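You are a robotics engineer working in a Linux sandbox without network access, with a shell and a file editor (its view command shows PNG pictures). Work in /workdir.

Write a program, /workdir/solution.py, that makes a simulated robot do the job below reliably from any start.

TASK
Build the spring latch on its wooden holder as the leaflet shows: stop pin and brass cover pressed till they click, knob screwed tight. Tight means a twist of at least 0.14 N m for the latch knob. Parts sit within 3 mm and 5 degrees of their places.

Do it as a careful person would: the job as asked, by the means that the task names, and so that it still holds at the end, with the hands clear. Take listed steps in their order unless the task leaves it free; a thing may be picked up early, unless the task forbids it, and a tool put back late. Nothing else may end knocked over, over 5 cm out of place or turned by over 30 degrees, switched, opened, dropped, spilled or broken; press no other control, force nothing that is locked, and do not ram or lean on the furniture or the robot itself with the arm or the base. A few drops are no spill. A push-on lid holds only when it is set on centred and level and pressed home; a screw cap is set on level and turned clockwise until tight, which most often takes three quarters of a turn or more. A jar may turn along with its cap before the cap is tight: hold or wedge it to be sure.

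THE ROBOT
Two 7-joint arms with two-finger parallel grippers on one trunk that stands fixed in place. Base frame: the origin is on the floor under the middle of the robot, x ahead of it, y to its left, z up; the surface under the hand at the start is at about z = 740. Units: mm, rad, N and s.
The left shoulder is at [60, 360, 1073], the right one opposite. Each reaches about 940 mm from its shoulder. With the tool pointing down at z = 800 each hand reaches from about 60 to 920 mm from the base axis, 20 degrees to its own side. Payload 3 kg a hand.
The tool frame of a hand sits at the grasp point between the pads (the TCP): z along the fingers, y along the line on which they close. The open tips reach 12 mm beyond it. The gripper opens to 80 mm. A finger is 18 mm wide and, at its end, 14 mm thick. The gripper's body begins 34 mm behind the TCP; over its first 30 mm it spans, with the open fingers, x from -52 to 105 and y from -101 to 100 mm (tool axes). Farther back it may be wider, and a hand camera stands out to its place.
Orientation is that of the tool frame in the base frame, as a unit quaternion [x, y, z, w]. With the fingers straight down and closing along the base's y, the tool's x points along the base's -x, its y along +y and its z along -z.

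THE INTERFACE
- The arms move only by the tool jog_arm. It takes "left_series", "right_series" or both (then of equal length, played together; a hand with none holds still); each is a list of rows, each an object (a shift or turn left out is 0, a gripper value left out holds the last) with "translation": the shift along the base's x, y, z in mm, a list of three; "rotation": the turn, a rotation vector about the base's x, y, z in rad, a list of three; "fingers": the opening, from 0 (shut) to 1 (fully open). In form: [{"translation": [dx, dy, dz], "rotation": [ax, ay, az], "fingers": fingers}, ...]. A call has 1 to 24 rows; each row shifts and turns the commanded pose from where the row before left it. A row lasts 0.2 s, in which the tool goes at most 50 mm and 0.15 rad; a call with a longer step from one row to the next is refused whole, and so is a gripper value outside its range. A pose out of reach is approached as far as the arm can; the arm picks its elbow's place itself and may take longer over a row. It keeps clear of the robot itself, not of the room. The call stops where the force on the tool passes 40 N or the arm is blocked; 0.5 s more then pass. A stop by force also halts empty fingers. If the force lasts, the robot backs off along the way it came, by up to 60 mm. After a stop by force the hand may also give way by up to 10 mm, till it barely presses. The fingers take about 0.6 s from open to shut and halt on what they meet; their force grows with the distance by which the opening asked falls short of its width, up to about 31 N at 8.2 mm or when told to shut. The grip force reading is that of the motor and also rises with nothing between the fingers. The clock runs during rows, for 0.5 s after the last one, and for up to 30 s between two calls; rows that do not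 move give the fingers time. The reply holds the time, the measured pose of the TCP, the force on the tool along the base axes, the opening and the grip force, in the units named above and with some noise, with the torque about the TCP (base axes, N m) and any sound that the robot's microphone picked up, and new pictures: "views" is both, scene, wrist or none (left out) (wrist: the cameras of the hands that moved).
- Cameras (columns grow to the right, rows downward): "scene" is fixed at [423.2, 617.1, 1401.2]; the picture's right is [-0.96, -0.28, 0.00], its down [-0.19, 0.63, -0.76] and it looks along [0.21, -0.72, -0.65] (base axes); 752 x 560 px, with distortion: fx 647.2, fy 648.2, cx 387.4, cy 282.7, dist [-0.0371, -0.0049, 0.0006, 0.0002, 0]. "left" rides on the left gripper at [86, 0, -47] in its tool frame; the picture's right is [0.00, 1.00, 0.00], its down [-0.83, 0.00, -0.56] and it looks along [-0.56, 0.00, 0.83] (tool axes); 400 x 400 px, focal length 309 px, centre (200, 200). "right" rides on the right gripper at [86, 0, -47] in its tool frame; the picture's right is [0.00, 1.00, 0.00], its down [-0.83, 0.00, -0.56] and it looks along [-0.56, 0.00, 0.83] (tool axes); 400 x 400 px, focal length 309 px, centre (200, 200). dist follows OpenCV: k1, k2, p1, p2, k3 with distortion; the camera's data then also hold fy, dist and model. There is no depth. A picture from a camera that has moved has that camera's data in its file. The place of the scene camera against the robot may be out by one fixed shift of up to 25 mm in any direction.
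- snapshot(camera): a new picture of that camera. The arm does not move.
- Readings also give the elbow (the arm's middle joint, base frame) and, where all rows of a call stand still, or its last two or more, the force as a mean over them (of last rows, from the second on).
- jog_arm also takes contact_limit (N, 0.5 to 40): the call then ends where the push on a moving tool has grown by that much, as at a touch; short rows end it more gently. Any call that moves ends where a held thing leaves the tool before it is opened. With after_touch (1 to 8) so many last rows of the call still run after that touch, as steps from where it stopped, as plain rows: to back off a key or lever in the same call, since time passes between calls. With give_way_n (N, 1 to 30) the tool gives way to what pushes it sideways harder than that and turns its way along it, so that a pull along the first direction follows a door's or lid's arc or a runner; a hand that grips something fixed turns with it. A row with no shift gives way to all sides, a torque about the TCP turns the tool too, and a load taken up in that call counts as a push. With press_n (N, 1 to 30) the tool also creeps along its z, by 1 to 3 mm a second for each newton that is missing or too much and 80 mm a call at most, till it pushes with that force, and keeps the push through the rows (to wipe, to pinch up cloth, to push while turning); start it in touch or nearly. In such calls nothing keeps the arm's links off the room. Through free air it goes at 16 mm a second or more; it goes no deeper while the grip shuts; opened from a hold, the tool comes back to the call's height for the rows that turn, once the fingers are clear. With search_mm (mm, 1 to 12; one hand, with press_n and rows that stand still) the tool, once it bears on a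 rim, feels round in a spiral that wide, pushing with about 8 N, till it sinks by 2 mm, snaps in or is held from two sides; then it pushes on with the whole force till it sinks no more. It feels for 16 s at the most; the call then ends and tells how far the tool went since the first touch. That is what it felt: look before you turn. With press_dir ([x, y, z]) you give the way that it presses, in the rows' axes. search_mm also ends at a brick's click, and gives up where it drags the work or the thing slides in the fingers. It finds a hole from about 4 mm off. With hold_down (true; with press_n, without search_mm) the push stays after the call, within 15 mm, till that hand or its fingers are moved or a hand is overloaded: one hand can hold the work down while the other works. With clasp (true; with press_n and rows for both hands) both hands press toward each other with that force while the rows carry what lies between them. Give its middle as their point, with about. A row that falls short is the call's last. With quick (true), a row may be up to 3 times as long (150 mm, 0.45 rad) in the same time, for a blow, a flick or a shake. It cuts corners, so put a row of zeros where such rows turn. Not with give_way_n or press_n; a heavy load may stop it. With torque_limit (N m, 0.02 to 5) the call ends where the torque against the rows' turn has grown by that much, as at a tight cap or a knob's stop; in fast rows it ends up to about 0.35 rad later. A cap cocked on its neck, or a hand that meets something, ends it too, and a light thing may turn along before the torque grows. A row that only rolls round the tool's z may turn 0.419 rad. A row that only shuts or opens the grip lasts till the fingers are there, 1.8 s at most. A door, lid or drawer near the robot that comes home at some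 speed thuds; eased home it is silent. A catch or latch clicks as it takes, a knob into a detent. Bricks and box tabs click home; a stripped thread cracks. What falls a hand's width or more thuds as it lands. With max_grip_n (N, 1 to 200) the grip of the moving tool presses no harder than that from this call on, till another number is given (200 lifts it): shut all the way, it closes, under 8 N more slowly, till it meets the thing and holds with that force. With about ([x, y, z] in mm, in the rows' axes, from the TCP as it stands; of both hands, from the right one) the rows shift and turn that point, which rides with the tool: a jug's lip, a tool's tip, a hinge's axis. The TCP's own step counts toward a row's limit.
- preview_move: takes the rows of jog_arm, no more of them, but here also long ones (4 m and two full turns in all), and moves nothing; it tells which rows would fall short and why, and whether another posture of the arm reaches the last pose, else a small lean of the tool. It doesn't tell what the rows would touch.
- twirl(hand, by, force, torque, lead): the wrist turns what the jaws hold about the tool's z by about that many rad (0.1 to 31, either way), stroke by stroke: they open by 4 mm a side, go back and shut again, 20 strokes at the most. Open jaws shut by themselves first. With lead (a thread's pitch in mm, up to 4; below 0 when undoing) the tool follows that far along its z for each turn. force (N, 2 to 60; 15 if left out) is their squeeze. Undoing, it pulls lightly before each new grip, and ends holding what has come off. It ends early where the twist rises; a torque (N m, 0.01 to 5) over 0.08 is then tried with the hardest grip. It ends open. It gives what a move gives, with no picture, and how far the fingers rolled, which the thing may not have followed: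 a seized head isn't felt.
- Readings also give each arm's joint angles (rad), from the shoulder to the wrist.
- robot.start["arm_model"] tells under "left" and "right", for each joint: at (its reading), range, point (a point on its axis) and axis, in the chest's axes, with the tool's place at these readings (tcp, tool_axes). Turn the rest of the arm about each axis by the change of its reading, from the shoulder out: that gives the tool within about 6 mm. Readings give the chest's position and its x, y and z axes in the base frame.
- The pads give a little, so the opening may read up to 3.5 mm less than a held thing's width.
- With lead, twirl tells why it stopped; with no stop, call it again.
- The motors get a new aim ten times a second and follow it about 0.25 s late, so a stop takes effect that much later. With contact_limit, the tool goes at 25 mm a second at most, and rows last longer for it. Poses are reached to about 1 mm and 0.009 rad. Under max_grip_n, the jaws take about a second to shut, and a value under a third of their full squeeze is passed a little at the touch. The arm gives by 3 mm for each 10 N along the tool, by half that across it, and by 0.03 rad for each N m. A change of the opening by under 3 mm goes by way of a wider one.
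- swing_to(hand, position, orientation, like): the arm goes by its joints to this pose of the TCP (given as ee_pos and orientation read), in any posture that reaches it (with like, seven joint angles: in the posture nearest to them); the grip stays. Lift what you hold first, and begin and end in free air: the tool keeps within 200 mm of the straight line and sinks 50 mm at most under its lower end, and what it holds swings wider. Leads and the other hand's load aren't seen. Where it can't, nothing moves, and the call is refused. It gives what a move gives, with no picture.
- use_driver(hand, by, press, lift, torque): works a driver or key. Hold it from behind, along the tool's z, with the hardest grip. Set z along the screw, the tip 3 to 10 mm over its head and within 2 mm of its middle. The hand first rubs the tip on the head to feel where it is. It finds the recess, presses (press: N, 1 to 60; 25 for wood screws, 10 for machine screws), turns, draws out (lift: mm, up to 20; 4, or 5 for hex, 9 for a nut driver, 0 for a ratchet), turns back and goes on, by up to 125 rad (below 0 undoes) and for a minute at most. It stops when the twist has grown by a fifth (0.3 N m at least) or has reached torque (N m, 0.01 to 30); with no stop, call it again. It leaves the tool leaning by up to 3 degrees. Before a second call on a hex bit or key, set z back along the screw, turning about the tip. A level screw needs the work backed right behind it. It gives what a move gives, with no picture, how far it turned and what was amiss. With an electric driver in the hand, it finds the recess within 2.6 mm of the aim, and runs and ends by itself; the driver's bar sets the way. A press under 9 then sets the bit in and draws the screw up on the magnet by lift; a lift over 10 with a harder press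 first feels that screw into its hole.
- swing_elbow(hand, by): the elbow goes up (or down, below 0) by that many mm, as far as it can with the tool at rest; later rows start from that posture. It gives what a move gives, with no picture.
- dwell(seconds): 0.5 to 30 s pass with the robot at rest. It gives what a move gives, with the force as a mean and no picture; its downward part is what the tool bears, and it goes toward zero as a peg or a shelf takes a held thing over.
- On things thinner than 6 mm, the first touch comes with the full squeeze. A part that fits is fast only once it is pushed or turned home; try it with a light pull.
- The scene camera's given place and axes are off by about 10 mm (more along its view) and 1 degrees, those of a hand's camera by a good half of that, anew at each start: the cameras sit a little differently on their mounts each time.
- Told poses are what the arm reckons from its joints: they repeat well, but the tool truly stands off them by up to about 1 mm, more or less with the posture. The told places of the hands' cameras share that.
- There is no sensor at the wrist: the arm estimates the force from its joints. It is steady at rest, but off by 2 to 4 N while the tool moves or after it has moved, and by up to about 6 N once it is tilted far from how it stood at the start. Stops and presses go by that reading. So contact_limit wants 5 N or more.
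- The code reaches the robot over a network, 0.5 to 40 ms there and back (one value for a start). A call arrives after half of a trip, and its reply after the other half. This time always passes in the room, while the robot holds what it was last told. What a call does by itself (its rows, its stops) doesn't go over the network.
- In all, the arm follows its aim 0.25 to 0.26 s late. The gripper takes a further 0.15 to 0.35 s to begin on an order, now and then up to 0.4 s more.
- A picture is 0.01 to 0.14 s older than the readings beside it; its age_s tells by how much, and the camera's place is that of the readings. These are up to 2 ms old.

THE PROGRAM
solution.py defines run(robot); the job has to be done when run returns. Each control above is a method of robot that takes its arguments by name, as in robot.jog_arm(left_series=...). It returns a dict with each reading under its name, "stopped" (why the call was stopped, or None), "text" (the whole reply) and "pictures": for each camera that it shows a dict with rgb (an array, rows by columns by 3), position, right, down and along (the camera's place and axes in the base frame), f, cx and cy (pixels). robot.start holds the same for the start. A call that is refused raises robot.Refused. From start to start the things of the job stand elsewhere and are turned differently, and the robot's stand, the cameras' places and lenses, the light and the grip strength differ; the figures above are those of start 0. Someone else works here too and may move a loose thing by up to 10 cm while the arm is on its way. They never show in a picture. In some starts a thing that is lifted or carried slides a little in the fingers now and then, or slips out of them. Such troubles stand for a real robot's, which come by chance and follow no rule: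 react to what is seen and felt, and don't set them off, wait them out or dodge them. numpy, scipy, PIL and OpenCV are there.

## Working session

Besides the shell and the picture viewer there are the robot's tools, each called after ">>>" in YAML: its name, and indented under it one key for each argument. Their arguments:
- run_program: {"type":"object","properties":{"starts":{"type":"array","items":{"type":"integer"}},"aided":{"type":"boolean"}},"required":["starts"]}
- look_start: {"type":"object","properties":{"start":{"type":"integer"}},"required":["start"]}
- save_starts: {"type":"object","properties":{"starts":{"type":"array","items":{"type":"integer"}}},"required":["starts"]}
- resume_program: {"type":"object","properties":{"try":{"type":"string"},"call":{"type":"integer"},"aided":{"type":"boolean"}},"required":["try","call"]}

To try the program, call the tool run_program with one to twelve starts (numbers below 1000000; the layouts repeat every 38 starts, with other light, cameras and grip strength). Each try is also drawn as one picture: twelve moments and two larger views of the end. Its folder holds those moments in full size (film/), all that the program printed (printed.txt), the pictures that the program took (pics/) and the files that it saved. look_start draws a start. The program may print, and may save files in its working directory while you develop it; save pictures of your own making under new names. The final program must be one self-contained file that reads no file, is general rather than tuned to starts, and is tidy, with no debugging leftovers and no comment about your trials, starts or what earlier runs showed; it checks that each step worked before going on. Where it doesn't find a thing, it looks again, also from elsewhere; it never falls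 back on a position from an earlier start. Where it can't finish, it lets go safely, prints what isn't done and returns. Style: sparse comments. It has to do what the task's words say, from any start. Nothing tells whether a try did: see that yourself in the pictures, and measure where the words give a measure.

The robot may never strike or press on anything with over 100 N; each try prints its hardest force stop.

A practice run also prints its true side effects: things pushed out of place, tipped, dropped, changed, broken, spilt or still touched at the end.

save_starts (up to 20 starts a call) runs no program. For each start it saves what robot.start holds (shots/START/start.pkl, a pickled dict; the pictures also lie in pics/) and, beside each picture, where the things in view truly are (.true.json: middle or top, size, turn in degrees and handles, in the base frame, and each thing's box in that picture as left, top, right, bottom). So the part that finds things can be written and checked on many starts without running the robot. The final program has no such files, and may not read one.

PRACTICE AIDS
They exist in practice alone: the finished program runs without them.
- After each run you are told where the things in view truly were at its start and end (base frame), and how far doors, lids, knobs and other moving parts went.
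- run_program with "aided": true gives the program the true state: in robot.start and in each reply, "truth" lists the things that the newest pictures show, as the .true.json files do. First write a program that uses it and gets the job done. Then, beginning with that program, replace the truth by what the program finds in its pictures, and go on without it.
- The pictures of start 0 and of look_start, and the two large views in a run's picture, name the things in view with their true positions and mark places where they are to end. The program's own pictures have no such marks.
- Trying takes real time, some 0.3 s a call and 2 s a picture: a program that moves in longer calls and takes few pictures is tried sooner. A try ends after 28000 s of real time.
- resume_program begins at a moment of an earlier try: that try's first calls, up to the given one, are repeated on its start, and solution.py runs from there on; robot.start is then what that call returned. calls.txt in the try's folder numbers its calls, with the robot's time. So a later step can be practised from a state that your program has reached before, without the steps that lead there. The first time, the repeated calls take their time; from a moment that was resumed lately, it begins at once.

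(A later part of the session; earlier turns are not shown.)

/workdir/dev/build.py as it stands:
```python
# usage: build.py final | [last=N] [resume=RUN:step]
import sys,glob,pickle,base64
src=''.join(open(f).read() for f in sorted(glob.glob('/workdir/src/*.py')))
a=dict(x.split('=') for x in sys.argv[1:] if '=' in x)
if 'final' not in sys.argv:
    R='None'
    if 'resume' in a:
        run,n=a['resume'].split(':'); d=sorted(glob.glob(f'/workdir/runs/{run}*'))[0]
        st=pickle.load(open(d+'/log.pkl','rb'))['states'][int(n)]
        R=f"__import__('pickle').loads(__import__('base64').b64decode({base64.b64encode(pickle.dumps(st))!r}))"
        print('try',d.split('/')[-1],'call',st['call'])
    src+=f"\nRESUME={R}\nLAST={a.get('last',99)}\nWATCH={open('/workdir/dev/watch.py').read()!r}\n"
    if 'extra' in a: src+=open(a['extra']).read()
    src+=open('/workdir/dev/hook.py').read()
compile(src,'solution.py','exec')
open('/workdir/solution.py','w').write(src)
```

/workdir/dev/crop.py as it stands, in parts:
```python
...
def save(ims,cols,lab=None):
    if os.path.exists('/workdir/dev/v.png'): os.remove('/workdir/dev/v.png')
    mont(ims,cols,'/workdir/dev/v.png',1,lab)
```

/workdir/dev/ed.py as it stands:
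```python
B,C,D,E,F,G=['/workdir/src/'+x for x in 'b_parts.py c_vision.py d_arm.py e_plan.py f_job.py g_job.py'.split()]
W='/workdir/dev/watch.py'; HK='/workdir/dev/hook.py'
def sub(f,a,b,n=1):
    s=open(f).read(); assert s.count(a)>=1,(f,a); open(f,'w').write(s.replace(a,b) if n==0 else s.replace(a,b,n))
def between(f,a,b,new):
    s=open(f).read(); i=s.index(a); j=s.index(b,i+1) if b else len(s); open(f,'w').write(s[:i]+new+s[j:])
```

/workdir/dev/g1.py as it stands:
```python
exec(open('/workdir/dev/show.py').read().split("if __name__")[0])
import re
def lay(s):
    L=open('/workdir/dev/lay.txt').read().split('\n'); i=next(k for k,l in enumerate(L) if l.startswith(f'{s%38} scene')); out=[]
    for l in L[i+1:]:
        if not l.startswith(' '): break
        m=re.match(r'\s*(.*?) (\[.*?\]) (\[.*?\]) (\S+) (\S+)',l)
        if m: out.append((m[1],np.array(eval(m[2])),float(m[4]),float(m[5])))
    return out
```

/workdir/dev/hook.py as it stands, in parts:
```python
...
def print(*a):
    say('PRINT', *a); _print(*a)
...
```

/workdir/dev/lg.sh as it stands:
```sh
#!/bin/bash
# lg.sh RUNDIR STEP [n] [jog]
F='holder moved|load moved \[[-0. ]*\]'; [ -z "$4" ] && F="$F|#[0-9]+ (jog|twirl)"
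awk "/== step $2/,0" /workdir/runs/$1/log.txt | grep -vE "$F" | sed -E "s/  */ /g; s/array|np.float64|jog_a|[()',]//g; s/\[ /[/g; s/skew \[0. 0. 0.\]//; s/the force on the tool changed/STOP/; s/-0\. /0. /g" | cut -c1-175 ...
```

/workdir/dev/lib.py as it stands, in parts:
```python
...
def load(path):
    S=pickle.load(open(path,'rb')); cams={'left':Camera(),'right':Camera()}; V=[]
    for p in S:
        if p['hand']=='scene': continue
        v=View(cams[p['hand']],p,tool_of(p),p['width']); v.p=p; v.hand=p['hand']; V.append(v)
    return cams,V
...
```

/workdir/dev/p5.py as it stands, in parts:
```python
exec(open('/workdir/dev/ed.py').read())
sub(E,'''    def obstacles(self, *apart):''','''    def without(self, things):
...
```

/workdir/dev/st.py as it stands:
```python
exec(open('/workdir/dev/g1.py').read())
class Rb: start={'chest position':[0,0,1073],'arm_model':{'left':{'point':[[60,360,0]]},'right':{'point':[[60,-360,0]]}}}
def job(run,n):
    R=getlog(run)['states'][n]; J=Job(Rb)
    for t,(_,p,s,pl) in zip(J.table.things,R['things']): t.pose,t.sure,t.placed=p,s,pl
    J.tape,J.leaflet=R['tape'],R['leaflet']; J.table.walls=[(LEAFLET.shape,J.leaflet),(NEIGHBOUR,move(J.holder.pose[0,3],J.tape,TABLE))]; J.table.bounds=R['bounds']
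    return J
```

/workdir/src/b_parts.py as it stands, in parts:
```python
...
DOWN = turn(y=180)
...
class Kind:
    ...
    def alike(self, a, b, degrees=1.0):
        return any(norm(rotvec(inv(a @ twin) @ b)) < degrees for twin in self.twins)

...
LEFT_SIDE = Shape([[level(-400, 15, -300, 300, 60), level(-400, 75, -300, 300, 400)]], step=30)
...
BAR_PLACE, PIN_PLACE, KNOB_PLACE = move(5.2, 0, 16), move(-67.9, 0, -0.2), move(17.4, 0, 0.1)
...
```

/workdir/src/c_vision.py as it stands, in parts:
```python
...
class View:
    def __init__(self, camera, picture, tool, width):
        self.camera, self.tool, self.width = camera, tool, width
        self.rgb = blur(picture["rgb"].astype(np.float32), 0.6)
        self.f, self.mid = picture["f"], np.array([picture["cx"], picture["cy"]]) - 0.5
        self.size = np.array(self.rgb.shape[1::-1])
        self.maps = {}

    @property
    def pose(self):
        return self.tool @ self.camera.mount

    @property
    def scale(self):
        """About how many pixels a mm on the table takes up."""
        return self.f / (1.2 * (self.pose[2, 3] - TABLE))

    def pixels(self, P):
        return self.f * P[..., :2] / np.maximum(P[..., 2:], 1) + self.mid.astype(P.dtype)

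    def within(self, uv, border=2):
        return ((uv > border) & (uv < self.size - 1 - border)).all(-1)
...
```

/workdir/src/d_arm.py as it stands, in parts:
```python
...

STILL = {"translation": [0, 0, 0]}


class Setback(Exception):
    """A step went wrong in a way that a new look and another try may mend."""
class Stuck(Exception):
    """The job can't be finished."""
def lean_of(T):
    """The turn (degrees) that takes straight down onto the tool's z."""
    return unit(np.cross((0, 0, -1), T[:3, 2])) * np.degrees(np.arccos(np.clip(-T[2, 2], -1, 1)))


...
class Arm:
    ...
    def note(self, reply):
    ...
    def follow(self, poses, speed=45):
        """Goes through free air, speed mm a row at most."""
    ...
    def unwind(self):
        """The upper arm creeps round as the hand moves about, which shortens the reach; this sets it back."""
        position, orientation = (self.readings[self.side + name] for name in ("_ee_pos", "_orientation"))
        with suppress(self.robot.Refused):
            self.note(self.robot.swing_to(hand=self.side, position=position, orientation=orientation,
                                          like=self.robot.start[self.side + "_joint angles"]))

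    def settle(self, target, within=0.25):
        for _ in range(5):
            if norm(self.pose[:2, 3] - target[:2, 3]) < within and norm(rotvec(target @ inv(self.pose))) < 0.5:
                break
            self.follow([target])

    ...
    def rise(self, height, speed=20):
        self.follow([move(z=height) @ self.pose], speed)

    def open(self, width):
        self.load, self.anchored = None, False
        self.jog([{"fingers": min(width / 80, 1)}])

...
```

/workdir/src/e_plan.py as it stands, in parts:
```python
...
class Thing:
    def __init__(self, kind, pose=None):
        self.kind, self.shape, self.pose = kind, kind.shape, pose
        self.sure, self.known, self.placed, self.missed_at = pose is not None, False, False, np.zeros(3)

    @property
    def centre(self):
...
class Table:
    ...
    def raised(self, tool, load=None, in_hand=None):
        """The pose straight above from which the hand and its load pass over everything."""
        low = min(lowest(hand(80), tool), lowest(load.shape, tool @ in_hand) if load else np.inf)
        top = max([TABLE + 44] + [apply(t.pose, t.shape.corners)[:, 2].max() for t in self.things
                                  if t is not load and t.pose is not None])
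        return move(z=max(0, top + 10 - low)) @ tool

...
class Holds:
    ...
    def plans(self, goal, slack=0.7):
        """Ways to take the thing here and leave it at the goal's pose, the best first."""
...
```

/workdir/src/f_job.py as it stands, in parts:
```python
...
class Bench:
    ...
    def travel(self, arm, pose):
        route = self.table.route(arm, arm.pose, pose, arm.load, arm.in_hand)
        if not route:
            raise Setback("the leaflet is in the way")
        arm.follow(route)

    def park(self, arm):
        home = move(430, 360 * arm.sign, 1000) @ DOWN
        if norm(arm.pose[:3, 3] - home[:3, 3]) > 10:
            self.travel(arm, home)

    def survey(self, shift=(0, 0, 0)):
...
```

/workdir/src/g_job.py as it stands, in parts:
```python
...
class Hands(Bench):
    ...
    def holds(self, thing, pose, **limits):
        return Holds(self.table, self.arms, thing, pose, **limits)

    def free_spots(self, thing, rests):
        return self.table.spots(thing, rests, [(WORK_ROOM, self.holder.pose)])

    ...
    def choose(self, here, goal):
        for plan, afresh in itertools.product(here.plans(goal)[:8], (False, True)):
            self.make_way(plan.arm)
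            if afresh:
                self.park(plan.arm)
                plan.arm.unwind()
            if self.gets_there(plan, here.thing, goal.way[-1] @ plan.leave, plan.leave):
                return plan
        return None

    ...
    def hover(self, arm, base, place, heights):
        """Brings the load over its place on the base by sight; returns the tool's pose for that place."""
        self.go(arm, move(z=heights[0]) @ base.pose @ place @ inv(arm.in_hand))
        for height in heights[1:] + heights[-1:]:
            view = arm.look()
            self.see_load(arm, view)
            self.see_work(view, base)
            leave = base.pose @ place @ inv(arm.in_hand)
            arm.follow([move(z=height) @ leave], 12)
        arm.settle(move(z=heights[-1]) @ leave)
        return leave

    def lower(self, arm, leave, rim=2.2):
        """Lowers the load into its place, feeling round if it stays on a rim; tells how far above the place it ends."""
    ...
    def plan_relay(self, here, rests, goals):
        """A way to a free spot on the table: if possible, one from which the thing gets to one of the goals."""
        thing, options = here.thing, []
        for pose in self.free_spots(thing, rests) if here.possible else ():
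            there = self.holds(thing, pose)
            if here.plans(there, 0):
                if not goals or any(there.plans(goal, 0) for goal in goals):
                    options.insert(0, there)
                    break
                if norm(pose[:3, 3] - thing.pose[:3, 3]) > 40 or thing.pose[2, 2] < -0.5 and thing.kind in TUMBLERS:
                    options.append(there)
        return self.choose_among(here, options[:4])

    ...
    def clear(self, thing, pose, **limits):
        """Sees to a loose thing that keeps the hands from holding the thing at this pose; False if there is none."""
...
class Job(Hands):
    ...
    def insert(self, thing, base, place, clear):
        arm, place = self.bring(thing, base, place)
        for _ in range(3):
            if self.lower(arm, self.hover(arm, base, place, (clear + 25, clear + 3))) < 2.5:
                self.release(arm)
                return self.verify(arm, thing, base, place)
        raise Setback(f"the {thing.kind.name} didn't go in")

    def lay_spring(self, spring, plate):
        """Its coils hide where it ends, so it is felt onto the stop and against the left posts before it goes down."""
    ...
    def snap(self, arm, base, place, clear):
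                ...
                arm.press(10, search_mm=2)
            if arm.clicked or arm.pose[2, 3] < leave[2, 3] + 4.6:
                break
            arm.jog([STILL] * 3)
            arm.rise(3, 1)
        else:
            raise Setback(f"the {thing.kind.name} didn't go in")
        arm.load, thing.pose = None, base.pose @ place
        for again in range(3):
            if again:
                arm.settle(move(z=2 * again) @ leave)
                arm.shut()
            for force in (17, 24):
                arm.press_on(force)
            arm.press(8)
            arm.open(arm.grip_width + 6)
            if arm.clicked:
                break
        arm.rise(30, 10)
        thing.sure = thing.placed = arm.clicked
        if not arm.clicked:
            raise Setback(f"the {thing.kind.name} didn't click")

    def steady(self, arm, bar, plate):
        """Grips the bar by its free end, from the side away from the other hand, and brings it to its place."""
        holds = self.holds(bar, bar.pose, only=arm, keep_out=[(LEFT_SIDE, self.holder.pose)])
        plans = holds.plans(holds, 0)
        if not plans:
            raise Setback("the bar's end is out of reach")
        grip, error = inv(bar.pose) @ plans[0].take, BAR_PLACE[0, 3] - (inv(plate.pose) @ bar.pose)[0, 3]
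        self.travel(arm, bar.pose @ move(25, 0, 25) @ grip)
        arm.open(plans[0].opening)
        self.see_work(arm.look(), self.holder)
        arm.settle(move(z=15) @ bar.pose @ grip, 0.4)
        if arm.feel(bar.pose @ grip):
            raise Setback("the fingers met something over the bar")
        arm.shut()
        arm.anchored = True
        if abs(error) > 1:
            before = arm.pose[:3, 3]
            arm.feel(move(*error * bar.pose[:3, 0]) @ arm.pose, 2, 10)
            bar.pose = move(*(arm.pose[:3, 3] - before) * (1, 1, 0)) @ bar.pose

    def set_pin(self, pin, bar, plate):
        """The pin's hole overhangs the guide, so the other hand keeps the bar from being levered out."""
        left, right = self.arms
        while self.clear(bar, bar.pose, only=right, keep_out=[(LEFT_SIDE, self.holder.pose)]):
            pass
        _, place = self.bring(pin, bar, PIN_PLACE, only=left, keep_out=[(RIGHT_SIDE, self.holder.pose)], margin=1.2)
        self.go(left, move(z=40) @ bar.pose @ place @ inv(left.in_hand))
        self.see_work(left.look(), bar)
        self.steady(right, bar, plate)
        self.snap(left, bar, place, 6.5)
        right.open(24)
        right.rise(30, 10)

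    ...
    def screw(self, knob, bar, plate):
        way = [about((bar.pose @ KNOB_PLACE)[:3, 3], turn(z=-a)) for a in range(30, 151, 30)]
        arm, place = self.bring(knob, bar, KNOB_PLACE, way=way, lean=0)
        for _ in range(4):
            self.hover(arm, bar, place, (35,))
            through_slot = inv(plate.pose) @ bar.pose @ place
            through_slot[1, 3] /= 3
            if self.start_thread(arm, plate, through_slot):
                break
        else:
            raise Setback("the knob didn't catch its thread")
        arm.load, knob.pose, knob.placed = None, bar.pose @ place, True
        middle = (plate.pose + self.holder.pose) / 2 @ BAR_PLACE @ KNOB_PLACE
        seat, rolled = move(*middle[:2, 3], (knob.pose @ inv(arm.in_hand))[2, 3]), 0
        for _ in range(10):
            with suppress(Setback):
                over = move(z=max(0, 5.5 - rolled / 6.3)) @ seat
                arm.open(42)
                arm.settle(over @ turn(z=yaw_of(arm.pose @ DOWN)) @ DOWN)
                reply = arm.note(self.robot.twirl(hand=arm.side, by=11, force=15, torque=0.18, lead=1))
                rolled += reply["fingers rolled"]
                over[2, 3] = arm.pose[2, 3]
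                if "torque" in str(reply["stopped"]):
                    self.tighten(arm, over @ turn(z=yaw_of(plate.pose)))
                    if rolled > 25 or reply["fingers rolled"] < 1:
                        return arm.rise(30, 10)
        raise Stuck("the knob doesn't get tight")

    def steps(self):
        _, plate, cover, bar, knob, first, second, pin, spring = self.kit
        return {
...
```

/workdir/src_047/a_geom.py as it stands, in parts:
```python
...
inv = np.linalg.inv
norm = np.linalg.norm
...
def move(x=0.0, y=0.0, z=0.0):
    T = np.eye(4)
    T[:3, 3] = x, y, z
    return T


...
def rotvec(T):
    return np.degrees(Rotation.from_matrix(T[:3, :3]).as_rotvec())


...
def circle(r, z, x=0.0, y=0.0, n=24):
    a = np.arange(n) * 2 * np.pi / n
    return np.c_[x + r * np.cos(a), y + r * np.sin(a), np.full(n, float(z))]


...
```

```bash
cd /workdir && dev/lg.sh 052_start155 5 45 j | cut -c1-170; cat > dev/x.py <<'E'
exec(open('/workdir/dev/st.py').read())
J=job('052_start155',16)
_, plate, cover, bar, knob, first, second, pin, spring = J.kit
left,right=J.arms
print((inv(plate.pose)@bar.pose)[:3,3], rotvec(inv(plate.pose)@bar.pose), (inv(J.holder.pose)@plate.pose)[:3,3])
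base=bar.pose.copy()
for dx in (0,1,2,3,4,5,6,-1,-2,-3,-4):
    bar.pose=base@move(dx*np.sign((inv(plate.pose)@base)[0,0]))
    h=J.holds(bar,bar.pose,only=right,keep_out=[(LEFT_SIDE,J.holder.pose)])
    p=h.plans(h,0)
    print(dx,(inv(plate.pose)@bar.pose)[0,3].round(1),[( (inv(plate.pose)@q.take)[:3,3].round(1), q.opening, round(q.cost,1), lean_of(q.take).round(0)) for q in p[:1]])
E
python dev/x.py
```

```text
== step 5 at call 213 clock 332.1 [0.1 0.9 0.5] [0.1 -0.5 -0.1]
 plan bar [472.4 172. 746. ] tilt 0 2.4 right lean [0. -0.] [0.1 0. ] yaw 90 90 open 23.8  at [60.  0.  7.5] to [656.6 -83.9 782.2]
 #221  r {contac: 7} [-131.2 -182.4 12.6] F [0.1 1.3 -0.7] w 23.3 
 #222  r {max_gr: 60} [-131.3 -182.4 12.6] F [0.1 0.1 0.3] w 11.8 
 take bar True moved [-0.1 0. 0. -0.3] rates [0.88 0.86]
 v60 load moved [0.1 0. -0.1 0.1 0. 0.1] rate 0.55
 hover leave [193.7 0.2 42.6]
 #237  r {contac: 15} [171.9 0.4 42.8] F [1.1 2.1 -1.6] w 11.8 
 #238  r {contac: 15} [164.4 -0.2 42.5] F [0.3 2.4 -1.3] w 11.8 
 #239  r {contac: 15} [127.6 0.1 41.5] F [1.2 1.3 0.1] w 11.8 
 #240  r {contac: 15} [94.6 0.2 41.5] F [1.4 0.8 2.1] w 11.8 
 #241  r {contac: 15} [62.4 0.3 42.1] F [2.2 0.1 3.2] w 11.8 
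 VERIFY v62 bar [-1. -0.4 0.9 0.1 -0.7 0.1] sup 0.94 348
 cpu 0
== step 6 at call 246 clock 375.6 [-0.4 -0.5 0.4] [0.2 0.7 0.2]
 plan stop pin [507.8 142.5 750. ] tilt 0 2.3 left lean [0. -0.] [0.1 0. ] yaw -45 -90 open 25.5  at [0.  0.  20.5] to [655.9 44.4 795. ]
 #254  l {contac: 7} [-162.3 -148.6 19.9] F [-0.7 2.6 0.6] w 25.2 
 #255  l {max_gr: 60} [-162.3 -148.6 19.8] F [-0.8 3. 0.8] w 13.0 
 take stop pin True moved [-0.7 0.1 0. -0.9] rates [0.97 0.98]
 SETBACK #261 the bars end is out of reach
 #266  l {contac: 6} [-162.8 -147.4 20.3] F [0. 2.7 1.9] w 13.0 STOP
== step 6 at call 268 clock 409.3 [-0.1 0.5 0.4] [0. -0.5 0. ]
 stock stop pin:[508 144 750]
 inspect stop pin True [507.1 143.5 750. ] tilt 0 v70 tip 0 res [0.99 507 143 750]
 plan stop pin [507.1 143.5 750. ] tilt 0 2.3 left lean [0. 0.] [0.1 0. ] yaw -48 -90 open 25.5  at [0.  0.  20.5] to [655.3 46.4 794.8]
 #283  l {contac: 7} [-163. -147.1 21.3] F [-1.6 2.9 0.5] w 25.1 
 #284  l {max_gr: 60} [-162.5 -147.7 21.8] F [-0.8 2.8 0.8] w 12.8 
 take stop pin True moved [0.4 0.3 0. -1.1] rates [0.97 0.96]
 SETBACK #290 the bars end is out of reach
 #295  l {contac: 6} [-162.8 -147.2 21.7] F [-0.4 0.8 2.1] w 12.7 
== step 6 at call 297 clock 452.9 [-0.1 0.5 0.5] [0. -0.5 0. ]
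 stock stop pin:[508 144 750]
 inspect stop pin True [507.6 143.8 750. ] tilt 0 v78 tip 0 res [1.0 508 144 750]
 plan stop pin [507.6 143.8 750. ] tilt 0 2.3 left lean [0. 0.] [0.1 0. ] yaw -45 -90 open 25.5  at [0.  0.  20.5] to [655.4 46.6 794.5]
 #311  l {contac: 7} [-162.6 -147.5 19.9] F [-0.3 1.6 -0.1] w 26.0 
 #312  l {max_gr: 60} [-162.7 -147.5 19.8] F [-0.8 1.8 1. ] w 13.0 
 take stop pin True moved [0.5 0.2 0. 0. ] rates [0.97 0.97]
 SETBACK #318 the bars end is out of reach
 #323  l {contac: 6} [-162.5 -146.7 19.5] F [-1.2 2.1 0.8] w 13.0 STOP
== step 6 at call 325 clock 495.5 [-0.2 0.5 0.6] [0. -0.5 0. ]
 stock stop pin:[508 143 750]
 inspect stop pin True [507.7 143.2 750. ] tilt 0 v86 tip 0 res [1.02 508 143 750]
 plan stop pin [507.7 143.2 750. ] tilt 0 2.3 left lean [0. 0.] [0.1 0. ] yaw -50 -90 open 25.5  at [0.  0.  20.5] to [655.4 46.4 794.7]
 #340  l {contac: 7} [-162.4 -146.8 19.8] F [0.6 2.9 -0.1] w 25.9 
 #341  l {max_gr: 60} [-162.2 -146.8 19.9] F [0.1 1.6 -0.4] w 12.8 
[ 4.05 -0.47 16.  ] [ 0.   -0.   -0.11] [-1.41  0.37 18.24]
0 4.1 []
1 5.1 [(array([66.4, -0.6, 22.4]), 17.8, np.float64(7.4), array([12.,  0.,  0.]))]
2 6.1 [(array([67.4, -0.6, 22.4]), 17.8, np.float64(6.5), array([12.,  0.,  0.]))]
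3 7.1 [(array([68.4, -0.6, 22.4]), 23.8, np.float64(4.6), array([12.,  0.,  0.]))]
4 8.1 [(array([69.4, -0.6, 22.4]), 23.8, np.float64(3.7), array([12.,  0.,  0.]))]
5 9.1 [(array([70.4, -0.6, 22.4]), 23.8, np.float64(3.7), array([12.,  0.,  0.]))]
6 10.1 [(array([71.4, -0.6, 22.4]), 23.8, np.float64(3.7), array([12.,  0.,  0.]))]
-1 3.1 []
-2 2.1 []
-3 1.1 []
-4 0.1 []
```

```bash
cd /workdir && cp -r src src_052 && cat > dev/x.py <<'E'
exec(open('/workdir/dev/ed.py').read())
# A
sub(G,'''        holds = self.holds(bar, bar.pose, only=arm, keep_out=[(LEFT_SIDE, self.holder.pose)])
''','''        error = BAR_PLACE[0, 3] - (inv(plate.pose) @ bar.pose)[0, 3]
        holds = self.holds(bar, bar.pose @ move(4 + max(error, 0)), only=arm, keep_out=[(LEFT_SIDE, self.holder.pose)])
''')
sub(G,'''        grip, error = inv(bar.pose) @ plans[0].take, BAR_PLACE[0, 3] - (inv(plate.pose) @ bar.pose)[0, 3]
''','''        grip = inv(bar.pose) @ plans[0].take
''')
sub(G,"while self.clear(bar, bar.pose, only=right,","while self.clear(bar, plate.pose @ BAR_PLACE @ move(4), only=right,")
# B, C
sub(F,'''        home = move(430, 360 * arm.sign, 1000) @ DOWN
        if norm(arm.pose[:3, 3] - home[:3, 3]) > 10:
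            self.travel(arm, home)
''','''        home = move(400, 500 * arm.sign, 1000) @ DOWN
        if norm(arm.pose[:3, 3] - home[:3, 3]) > 10:
            self.travel(arm, home)
            arm.unwind()
''')
sub(G,'''            if afresh:
                self.park(plan.arm)
                plan.arm.unwind()
''','''            if afresh or plan.arm.wound:
                self.park(plan.arm)
''')
sub(D,'''    @property
    def clicked(self):''','''    @property
    def wound(self):
        return abs(self.readings[self.side + "_joint angles"][0]) > 0.9

    @property
    def clicked(self):''')
sub(D,'''            self.note(self.robot.swing_to(hand=self.side, position=position, orientation=orientation,
                                          like=self.robot.start[self.side + "_joint angles"]))''',
'''            self.note(self.robot.swing_to(hand=self.side, position=position, orientation=orientation, like=ELBOW_UP))''')
sub(D,'''STILL = {"translation": [0, 0, 0]}
''','''STILL = {"translation": [0, 0, 0]}
ELBOW_UP = [0, -0.5, 0, 2.7, 0, 0.9, 0]
''')
sub(G,'''        arm.settle(move(z=heights[-1]) @ leave)
        return leave''','''        arm.settle(move(z=heights[-1]) @ leave)
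        if norm((arm.pose - move(z=heights[-1]) @ leave)[:3, 3]) > 4:
            raise Setback(f"the {arm.side} arm fell short")
        return leave''')
sub(G,'''                        return arm.rise(30, 10)
        raise Stuck("the knob doesn't get tight")''','''                        return arm.rise(30, 10)
            if arm.width < 5:
                knob.sure = knob.placed = False
                raise Setback("the knob isn't between the fingers")
        raise Stuck("the knob doesn't get tight")''')
E
python dev/x.py; grep -n "fall short\|preview" runs/052_start163/log.txt | head -8 | cut -c1-330; grep -n "== step" runs/052_start163/log.txt | cut -c1-120; grep -n "shift bar" runs/052_start163/log.txt | head -30
```

```text
72:      preview: right hand would fall short: row 6, 8 (row 6: the arm would meet the other arm; short by 15.0 mm and 0.017 rad; another posture of the arm reaches the last pose)
75:      preview: right hand would fall short: row 6, 8 (row 6: the arm would meet the other arm; short by 4.0 mm and 0.0 rad; another posture of the arm reaches the last pose)
78:      preview: right hand would fall short: row 8 (row 8: the arm would meet the other arm; short by 10.0 mm and 0.0 rad; another posture of the arm reaches the last pose)
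81:      preview: right hand would fall short: row 8 (row 8: the arm would meet the other arm; short by 10.0 mm and 0.0 rad; another posture of the arm reaches the last pose)
95:      preview: right hand would fall short: row 8 (row 8: the arm would meet the other arm; short by 10.0 mm and 0.0 rad; another posture of the arm reaches the last pose)
98:      preview: right hand would fall short: row 8 (row 8: the arm would meet the other arm; short by 10.0 mm and 0.0 rad; another posture of the arm reaches the last pose)
101:      preview: right hand would fall short: row 6, 8 (row 6: the arm would meet the other arm; short by 4.0 mm and 0.0 rad; another posture of the arm reaches the last pose)
104:      preview: right hand would fall short: row 6, 8 (row 6: the arm would meet the other arm; short by 5.0 mm and 0.017 rad; another posture of the arm reaches the last pose)
1:== step 0 at call 0 clock 0.0 [-0.2 -0.6  0. ] [0.5 0.4 0.1]
6:== step 1 at call 19 clock 49.5 [-0.1 -0.5  0.1] [0.4 1.1 0.3]
17:== step 2 at call 43 clock 113.3 [-0.   0.9  0.6] [ 0.1 -0.5 -0.1]
29:== step 3 at call 69 clock 141.4 [-0.1  0.8  0.5] [ 0.1 -0.5 -0.1]
40:== step 4 at call 91 clock 170.7 [0.3 1.  0.4] [ 0.1 -0.5 -0.1]
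53:== step 5 at call 124 clock 208.6 [-0.   0.9  0.5] [ 0.1 -0.5 -0.1]
136:== step 5 at call 286 clock 436.4 [ 0.8  0.3 -0.4] [-0.5 -0.5  0.6]
243:== step 5 at call 468 clock 665.8 [ 2.2 -0.7 -2.1] [-0.5 -0.5  0.5]
347:== step 5 at call 654 clock 897.6 [ 2.2 -0.7 -2.1] [-0.5 -0.5  0.6]
452:== step 5 at call 839 clock 1133.5 [ 2.2 -0.7 -2. ] [-0.5 -0.5  0.5]
558:== step 5 at call 1022 clock 1366.4 [ 2.2 -0.7 -2.1] [-0.5 -0.5  0.6]
662:== step 5 at call 1212 clock 1603.0 [ 2.2 -0.7 -2.1] [-0.5 -0.5  0.6]
713:== step 5 at call 1302 clock 1714.0 [ 2.3 -0.6 -2.2] [-0.5 -0.5  0.6]
744:== step 5 at call 1389 clock 1847.0 [ 1.2 -1.  -1.1] [ 2.9 -1.7 -1.6]
768:== step 5 at call 1447 clock 2002.0 [ 1.2 -1.1 -1.1] [ 1.2  0.8 -0.3]
71:  shift bar True [549.9 193.7 746. ]
85:  shift bar True [549.8 193.6 746. ]
94:  shift bar True [549.9 193.7 746. ]
111:  shift bar True [549.9 193.7 746. ]
128:  shift bar True [549.9 193.7 746. ]
153:  shift bar True [549.9 193.7 746. ]
171:  shift bar True [549.9 193.7 746. ]
188:  shift bar True [549.9 193.7 746. ]
206:  shift bar True [549.9 193.7 746. ]
224:  shift bar True [549.9 193.7 746. ]
241:  shift bar True [549.9 193.7 746. ]
260:  shift bar True [549.9 193.7 746. ]
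277:  shift bar True [549.9 193.7 746. ]
294:  shift bar True [549.9 193.7 746. ]
311:  shift bar True [549.9 193.7 746. ]
328:  shift bar True [549.9 193.7 746. ]
345:  shift bar True [549.9 193.7 746. ]
364:  shift bar True [549.9 193.7 746. ]
381:  shift bar True [549.9 193.7 746. ]
398:  shift bar True [549.9 193.7 746. ]
416:  shift bar True [549.9 193.7 746. ]
433:  shift bar True [549.9 193.7 746. ]
450:  shift bar True [549.9 193.7 746. ]
469:  shift bar True [549.9 193.7 746. ]
487:  shift bar True [549.9 193.7 746. ]
504:  shift bar True [549.9 193.7 746. ]
521:  shift bar True [549.9 193.7 746. ]
539:  shift bar True [549.9 193.7 746. ]
556:  shift bar True [549.9 193.7 746. ]
575:  shift bar True [549.9 193.7 746. ]
```

```bash
cd /workdir && cat > dev/x.py <<'E'
exec(open('/workdir/dev/ed.py').read())
sub(E,'''        self.sure, self.known, self.placed, self.missed_at = pose is not None, False, False, np.zeros(3)
''','''        self.sure, self.known, self.placed, self.missed_at = pose is not None, False, False, np.zeros(3)
        self.bad_spots = []
''')
sub(G,'''        thing, options = here.thing, []
        for pose in self.free_spots(thing, rests) if here.possible else ():
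            there = self.holds(thing, pose)
''','''        thing, options = here.thing, []
        thing.bad_spots.append(thing.pose)
        for pose in self.free_spots(thing, rests) if here.possible else ():
            if any(norm((pose - spot)[:3, 3]) < 15 and thing.kind.alike(pose, spot, 10) for spot in thing.bad_spots):
                continue
            there = self.holds(thing, pose)
''')
sub(G,'''            for _ in range(3):
                with suppress(Setback, self.robot.Refused):
                    if arm.anchored:
                        arm.open(24)
                    arm.follow([self.table.raised(arm.pose, arm.load, arm.in_hand)], 10)
                    if arm.load:
''','''            for again in range(3):
                with suppress(Setback, self.robot.Refused):
                    if arm.anchored:
                        arm.open(24)
                    arm.follow([self.table.raised(arm.pose, arm.load, arm.in_hand)], 10)
                    if again:
                        self.park(arm)
                    if arm.load:
''')
E
python dev/x.py; python dev/build.py; cat > dev/x.py <<'E'
import glob,numpy as np,pickle,cv2
from PIL import Image
ims=[]
fs=sorted(glob.glob('/workdir/shots/*/start.pkl'),key=lambda f:int(f.split('/')[-2]))
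print(len(fs))
for f in fs[:38]:
    s=pickle.load(open(f,'rb')); p=s['pictures']['scene']; im=np.ascontiguousarray(p['rgb']).copy()
    R=np.array([p['right'],p['down'],p['along']])
    for P,c in (((400,-500,740),(255,0,0)),((400,-500,1000),(0,0,255)),((400,-620,740),(255,0,0))):
        q=R@(np.array(P)-p['position']); u=(int(p['cx']+p['f']*q[0]/q[2]),int(p['cy']+p['f']*q[1]/q[2])); cv2.circle(im,u,6,c,-1)
    ims.append(cv2.resize(im,(282,210),interpolation=cv2.INTER_AREA))
while len(ims)%6: ims.append(ims[0]*0)
Image.fromarray(np.vstack([np.hstack(ims[i:i+6]) for i in range(0,len(ims),6)])).save('/workdir/dev/v.png')
E
python dev/x.py
```

```text
38
```

View /workdir/dev/v.png

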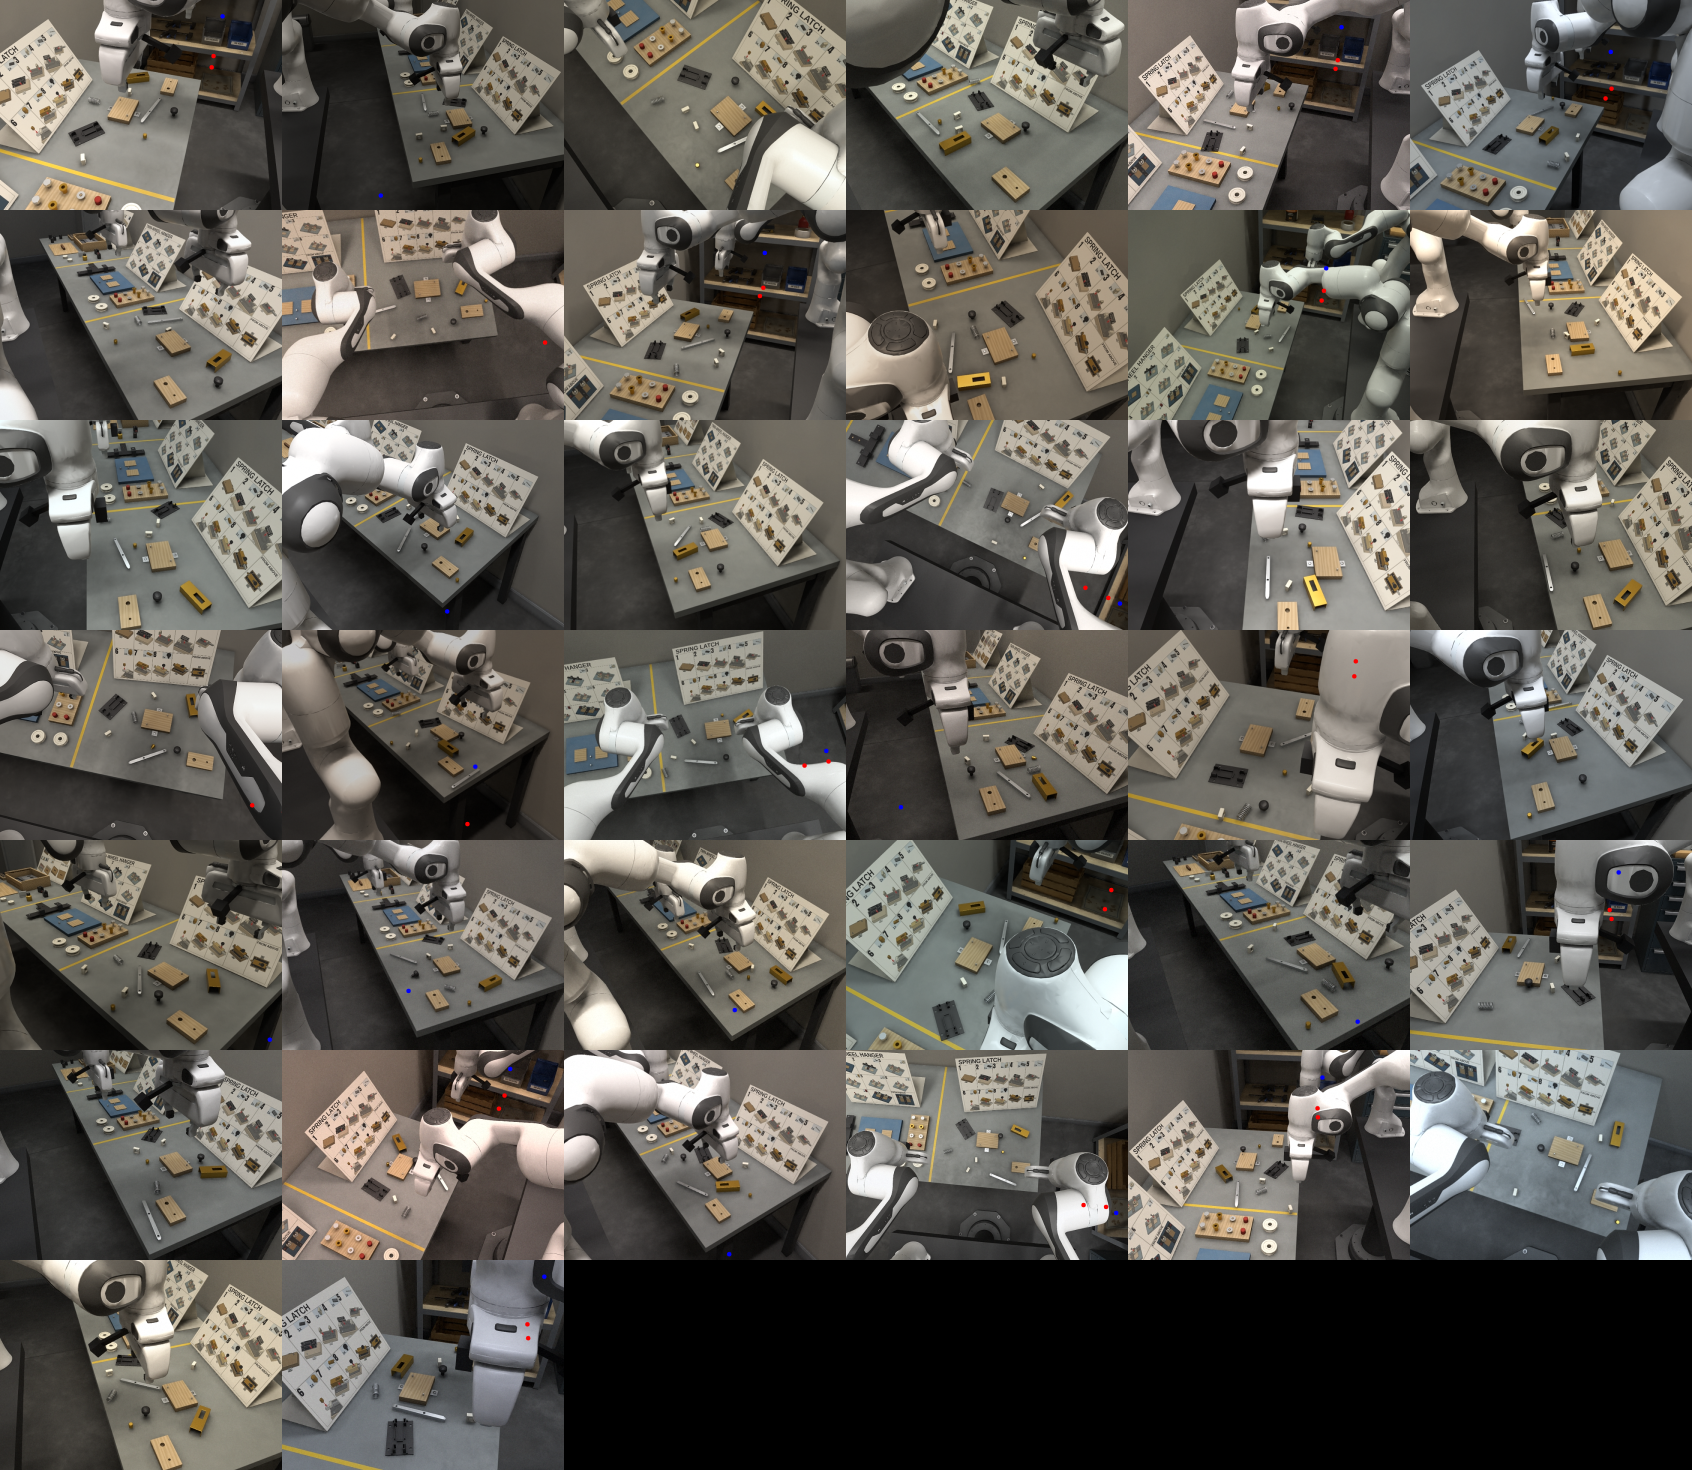

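>>> run_program:
  starts: [163,155,166]

```text
start 163: the program ran to its end; ended at 824 s after 422 calls; force stops 0; side effects: none; picture: runs/053_start163/film.png
truly, at the start (base frame, mm): latch plate middle [729.0, 268.0, 749.0], turned 56.0 degrees; nylon guide middle [812.0, 133.0, 753.0], turned 125.0 degrees; nylon guide middle [651.0, 51.0, 753.0], turned 32.0 degrees; coil spring middle [591.0, 78.0, 751.0], turned -93.0 degrees; latch bar middle [495.0, 316.0, 746.0], turned 106.0 degrees; brass cover middle [700.0, -46.0, 754.0], turned 2.0 degrees; latch knob middle [606.0, 280.0, 760.0], turned 89.0 degrees; stop pin middle [820.0, -189.0, 750.0], turned -162.0 degrees; nylon wheel middle [548.0, 450.0, 749.0], turned -90.0 degrees; nylon wheel middle [540.0, 545.0, 749.0], turned -90.0 degrees; rubber buffer middle [640.0, 449.0, 769.0], turned -90.0 degrees; rubber buffer middle [640.0, 501.0, 769.0], turned -90.0 degrees; knob board middle [570.0, -115.0, 749.0], turned -90.0 degrees; axle washer middle [690.0, 449.0, 770.0], turned -90.0 degrees; axle washer middle [690.0, 501.0, 770.0], turned -90.0 degrees; axle board middle [715.0, 475.0, 756.0], turned -90.0 degrees
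truly, at the end (base frame, mm): latch plate middle [705.0, 80.0, 769.0], turned -91.0 degrees; nylon guide middle [704.0, 38.0, 776.0], turned 89.0 degrees; coil spring middle [705.0, 90.0, 776.0], turned -91.0 degrees; latch bar middle [705.0, 77.0, 775.0], turned -92.0 degrees; brass cover middle [705.0, 80.0, 777.0], turned -91.0 degrees; latch knob middle [704.0, 60.0, 796.0], turned -65.0 degrees; stop pin middle [707.0, 144.0, 785.0], turned -168.0 degrees; nylon wheel middle [540.0, 545.0, 749.0], turned -90.0 degrees; nylon wheel middle [548.0, 450.0, 749.0], turned -90.0 degrees; rubber buffer middle [640.0, 501.0, 769.0], turned -90.0 degrees; rubber buffer middle [640.0, 449.0, 769.0], turned -90.0 degrees; axle washer middle [690.0, 501.0, 770.0], turned -90.0 degrees; axle washer middle [690.0, 449.0, 770.0], turned -90.0 degrees; axle board middle [715.0, 475.0, 756.0], turned -90.0 degrees; brass bush middle [740.0, 501.0, 773.0], turned -90.0 degrees; brass bush middle [740.0, 449.0, 773.0], turned -90.0 degrees

start 155: the program ran to its end; ended at 596 s after 300 calls; force stops 0; side effects: none; picture: runs/053_start155/film.png
truly, at the start (base frame, mm): latch plate middle [706.0, 158.0, 749.0], turned -106.0 degrees; nylon guide middle [574.0, 128.0, 753.0], turned 89.0 degrees; nylon guide middle [535.0, 61.0, 753.0], turned 79.0 degrees; coil spring middle [766.0, 277.0, 751.0], turned 160.0 degrees; latch bar middle [472.0, 172.0, 746.0], turned -90.0 degrees; brass cover middle [489.0, 15.0, 754.0], turned -4.0 degrees; latch knob middle [715.0, -82.0, 760.0], turned -170.0 degrees; stop pin middle [507.0, 142.0, 750.0], turned 46.0 degrees; rubber buffer middle [590.0, 349.0, 769.0], turned -90.0 degrees; knob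 board middle [520.0, -215.0, 749.0], turned -90.0 degrees; rubber buffer middle [590.0, 401.0, 769.0], turned -90.0 degrees; axle washer middle [640.0, 349.0, 770.0], turned -90.0 degrees; axle washer middle [640.0, 401.0, 770.0], turned -90.0 degrees; nylon wheel middle [498.0, 350.0, 749.0], turned -90.0 degrees; brass bush middle [690.0, 349.0, 773.0], turned -90.0 degrees; brass bush middle [690.0, 401.0, 773.0], turned -90.0 degrees
truly, at the end (base frame, mm): latch plate middle [655.0, -20.0, 769.0], turned -91.0 degrees; nylon guide middle [656.0, 22.0, 776.0], turned 89.0 degrees; coil spring middle [655.0, -9.0, 776.0], turned 89.0 degrees; latch bar middle [655.0, -25.0, 775.0], turned -91.0 degrees; brass cover middle [655.0, -20.0, 777.0], turned -91.0 degrees; latch knob middle [654.0, -42.0, 796.0], turned 98.0 degrees; stop pin middle [656.0, 43.0, 785.0], turned 11.0 degrees; nylon wheel middle [490.0, 445.0, 749.0], turned -90.0 degrees; nylon wheel middle [498.0, 350.0, 749.0], turned -90.0 degrees; rubber buffer middle [590.0, 401.0, 769.0], turned -90.0 degrees; rubber buffer middle [590.0, 349.0, 769.0], turned -90.0 degrees; axle washer middle [640.0, 401.0, 770.0], turned -90.0 degrees; axle washer middle [640.0, 349.0, 770.0], turned -90.0 degrees; brass bush middle [690.0, 401.0, 773.0], turned -90.0 degrees; axle board middle [665.0, 375.0, 756.0], turned -90.0 degrees; brass bush middle [690.0, 349.0, 773.0], turned -90.0 degrees

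start 166: the program ran to its end; ended at 722 s after 375 calls; force stops 0; side effects: none; picture: runs/053_start166/film.png
truly, at the start (base frame, mm): latch plate middle [845.0, 167.0, 749.0], turned -69.0 degrees; nylon guide middle [617.0, 233.0, 753.0], turned -76.0 degrees; nylon guide middle [750.0, 182.0, 753.0], turned -3.0 degrees; coil spring middle [747.0, 116.0, 751.0], turned -3.0 degrees; latch bar middle [638.0, 113.0, 746.0], turned -133.0 degrees; brass cover middle [616.0, -2.0, 754.0], turned -167.0 degrees; latch knob middle [711.0, -153.0, 760.0], turned 5.0 degrees; stop pin middle [536.0, -140.0, 750.0], turned -159.0 degrees; knob board middle [620.0, -165.0, 749.0], turned -90.0 degrees; nylon wheel middle [598.0, 400.0, 749.0], turned -90.0 degrees; rubber buffer middle [690.0, 399.0, 769.0], turned -90.0 degrees; rubber buffer middle [690.0, 451.0, 769.0], turned -90.0 degrees; axle washer middle [740.0, 399.0, 770.0], turned -90.0 degrees; axle washer middle [740.0, 451.0, 770.0], turned -90.0 degrees; brass bush middle [790.0, 399.0, 773.0], turned -90.0 degrees; axle board middle [765.0, 425.0, 756.0], turned -90.0 degrees
truly, at the end (base frame, mm): latch plate middle [755.0, 30.0, 769.0], turned -91.0 degrees; nylon guide middle [756.0, 72.0, 776.0], turned -91.0 degrees; coil spring middle [755.0, 39.0, 776.0], turned -91.0 degrees; latch bar middle [755.0, 24.0, 775.0], turned -92.0 degrees; brass cover middle [755.0, 30.0, 777.0], turned -91.0 degrees; latch knob middle [754.0, 7.0, 796.0], turned -127.0 degrees; stop pin middle [757.0, 92.0, 785.0], turned 166.0 degrees; axle washer middle [740.0, 399.0, 770.0], turned -90.0 degrees; axle board middle [765.0, 425.0, 756.0], turned -90.0 degrees
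```

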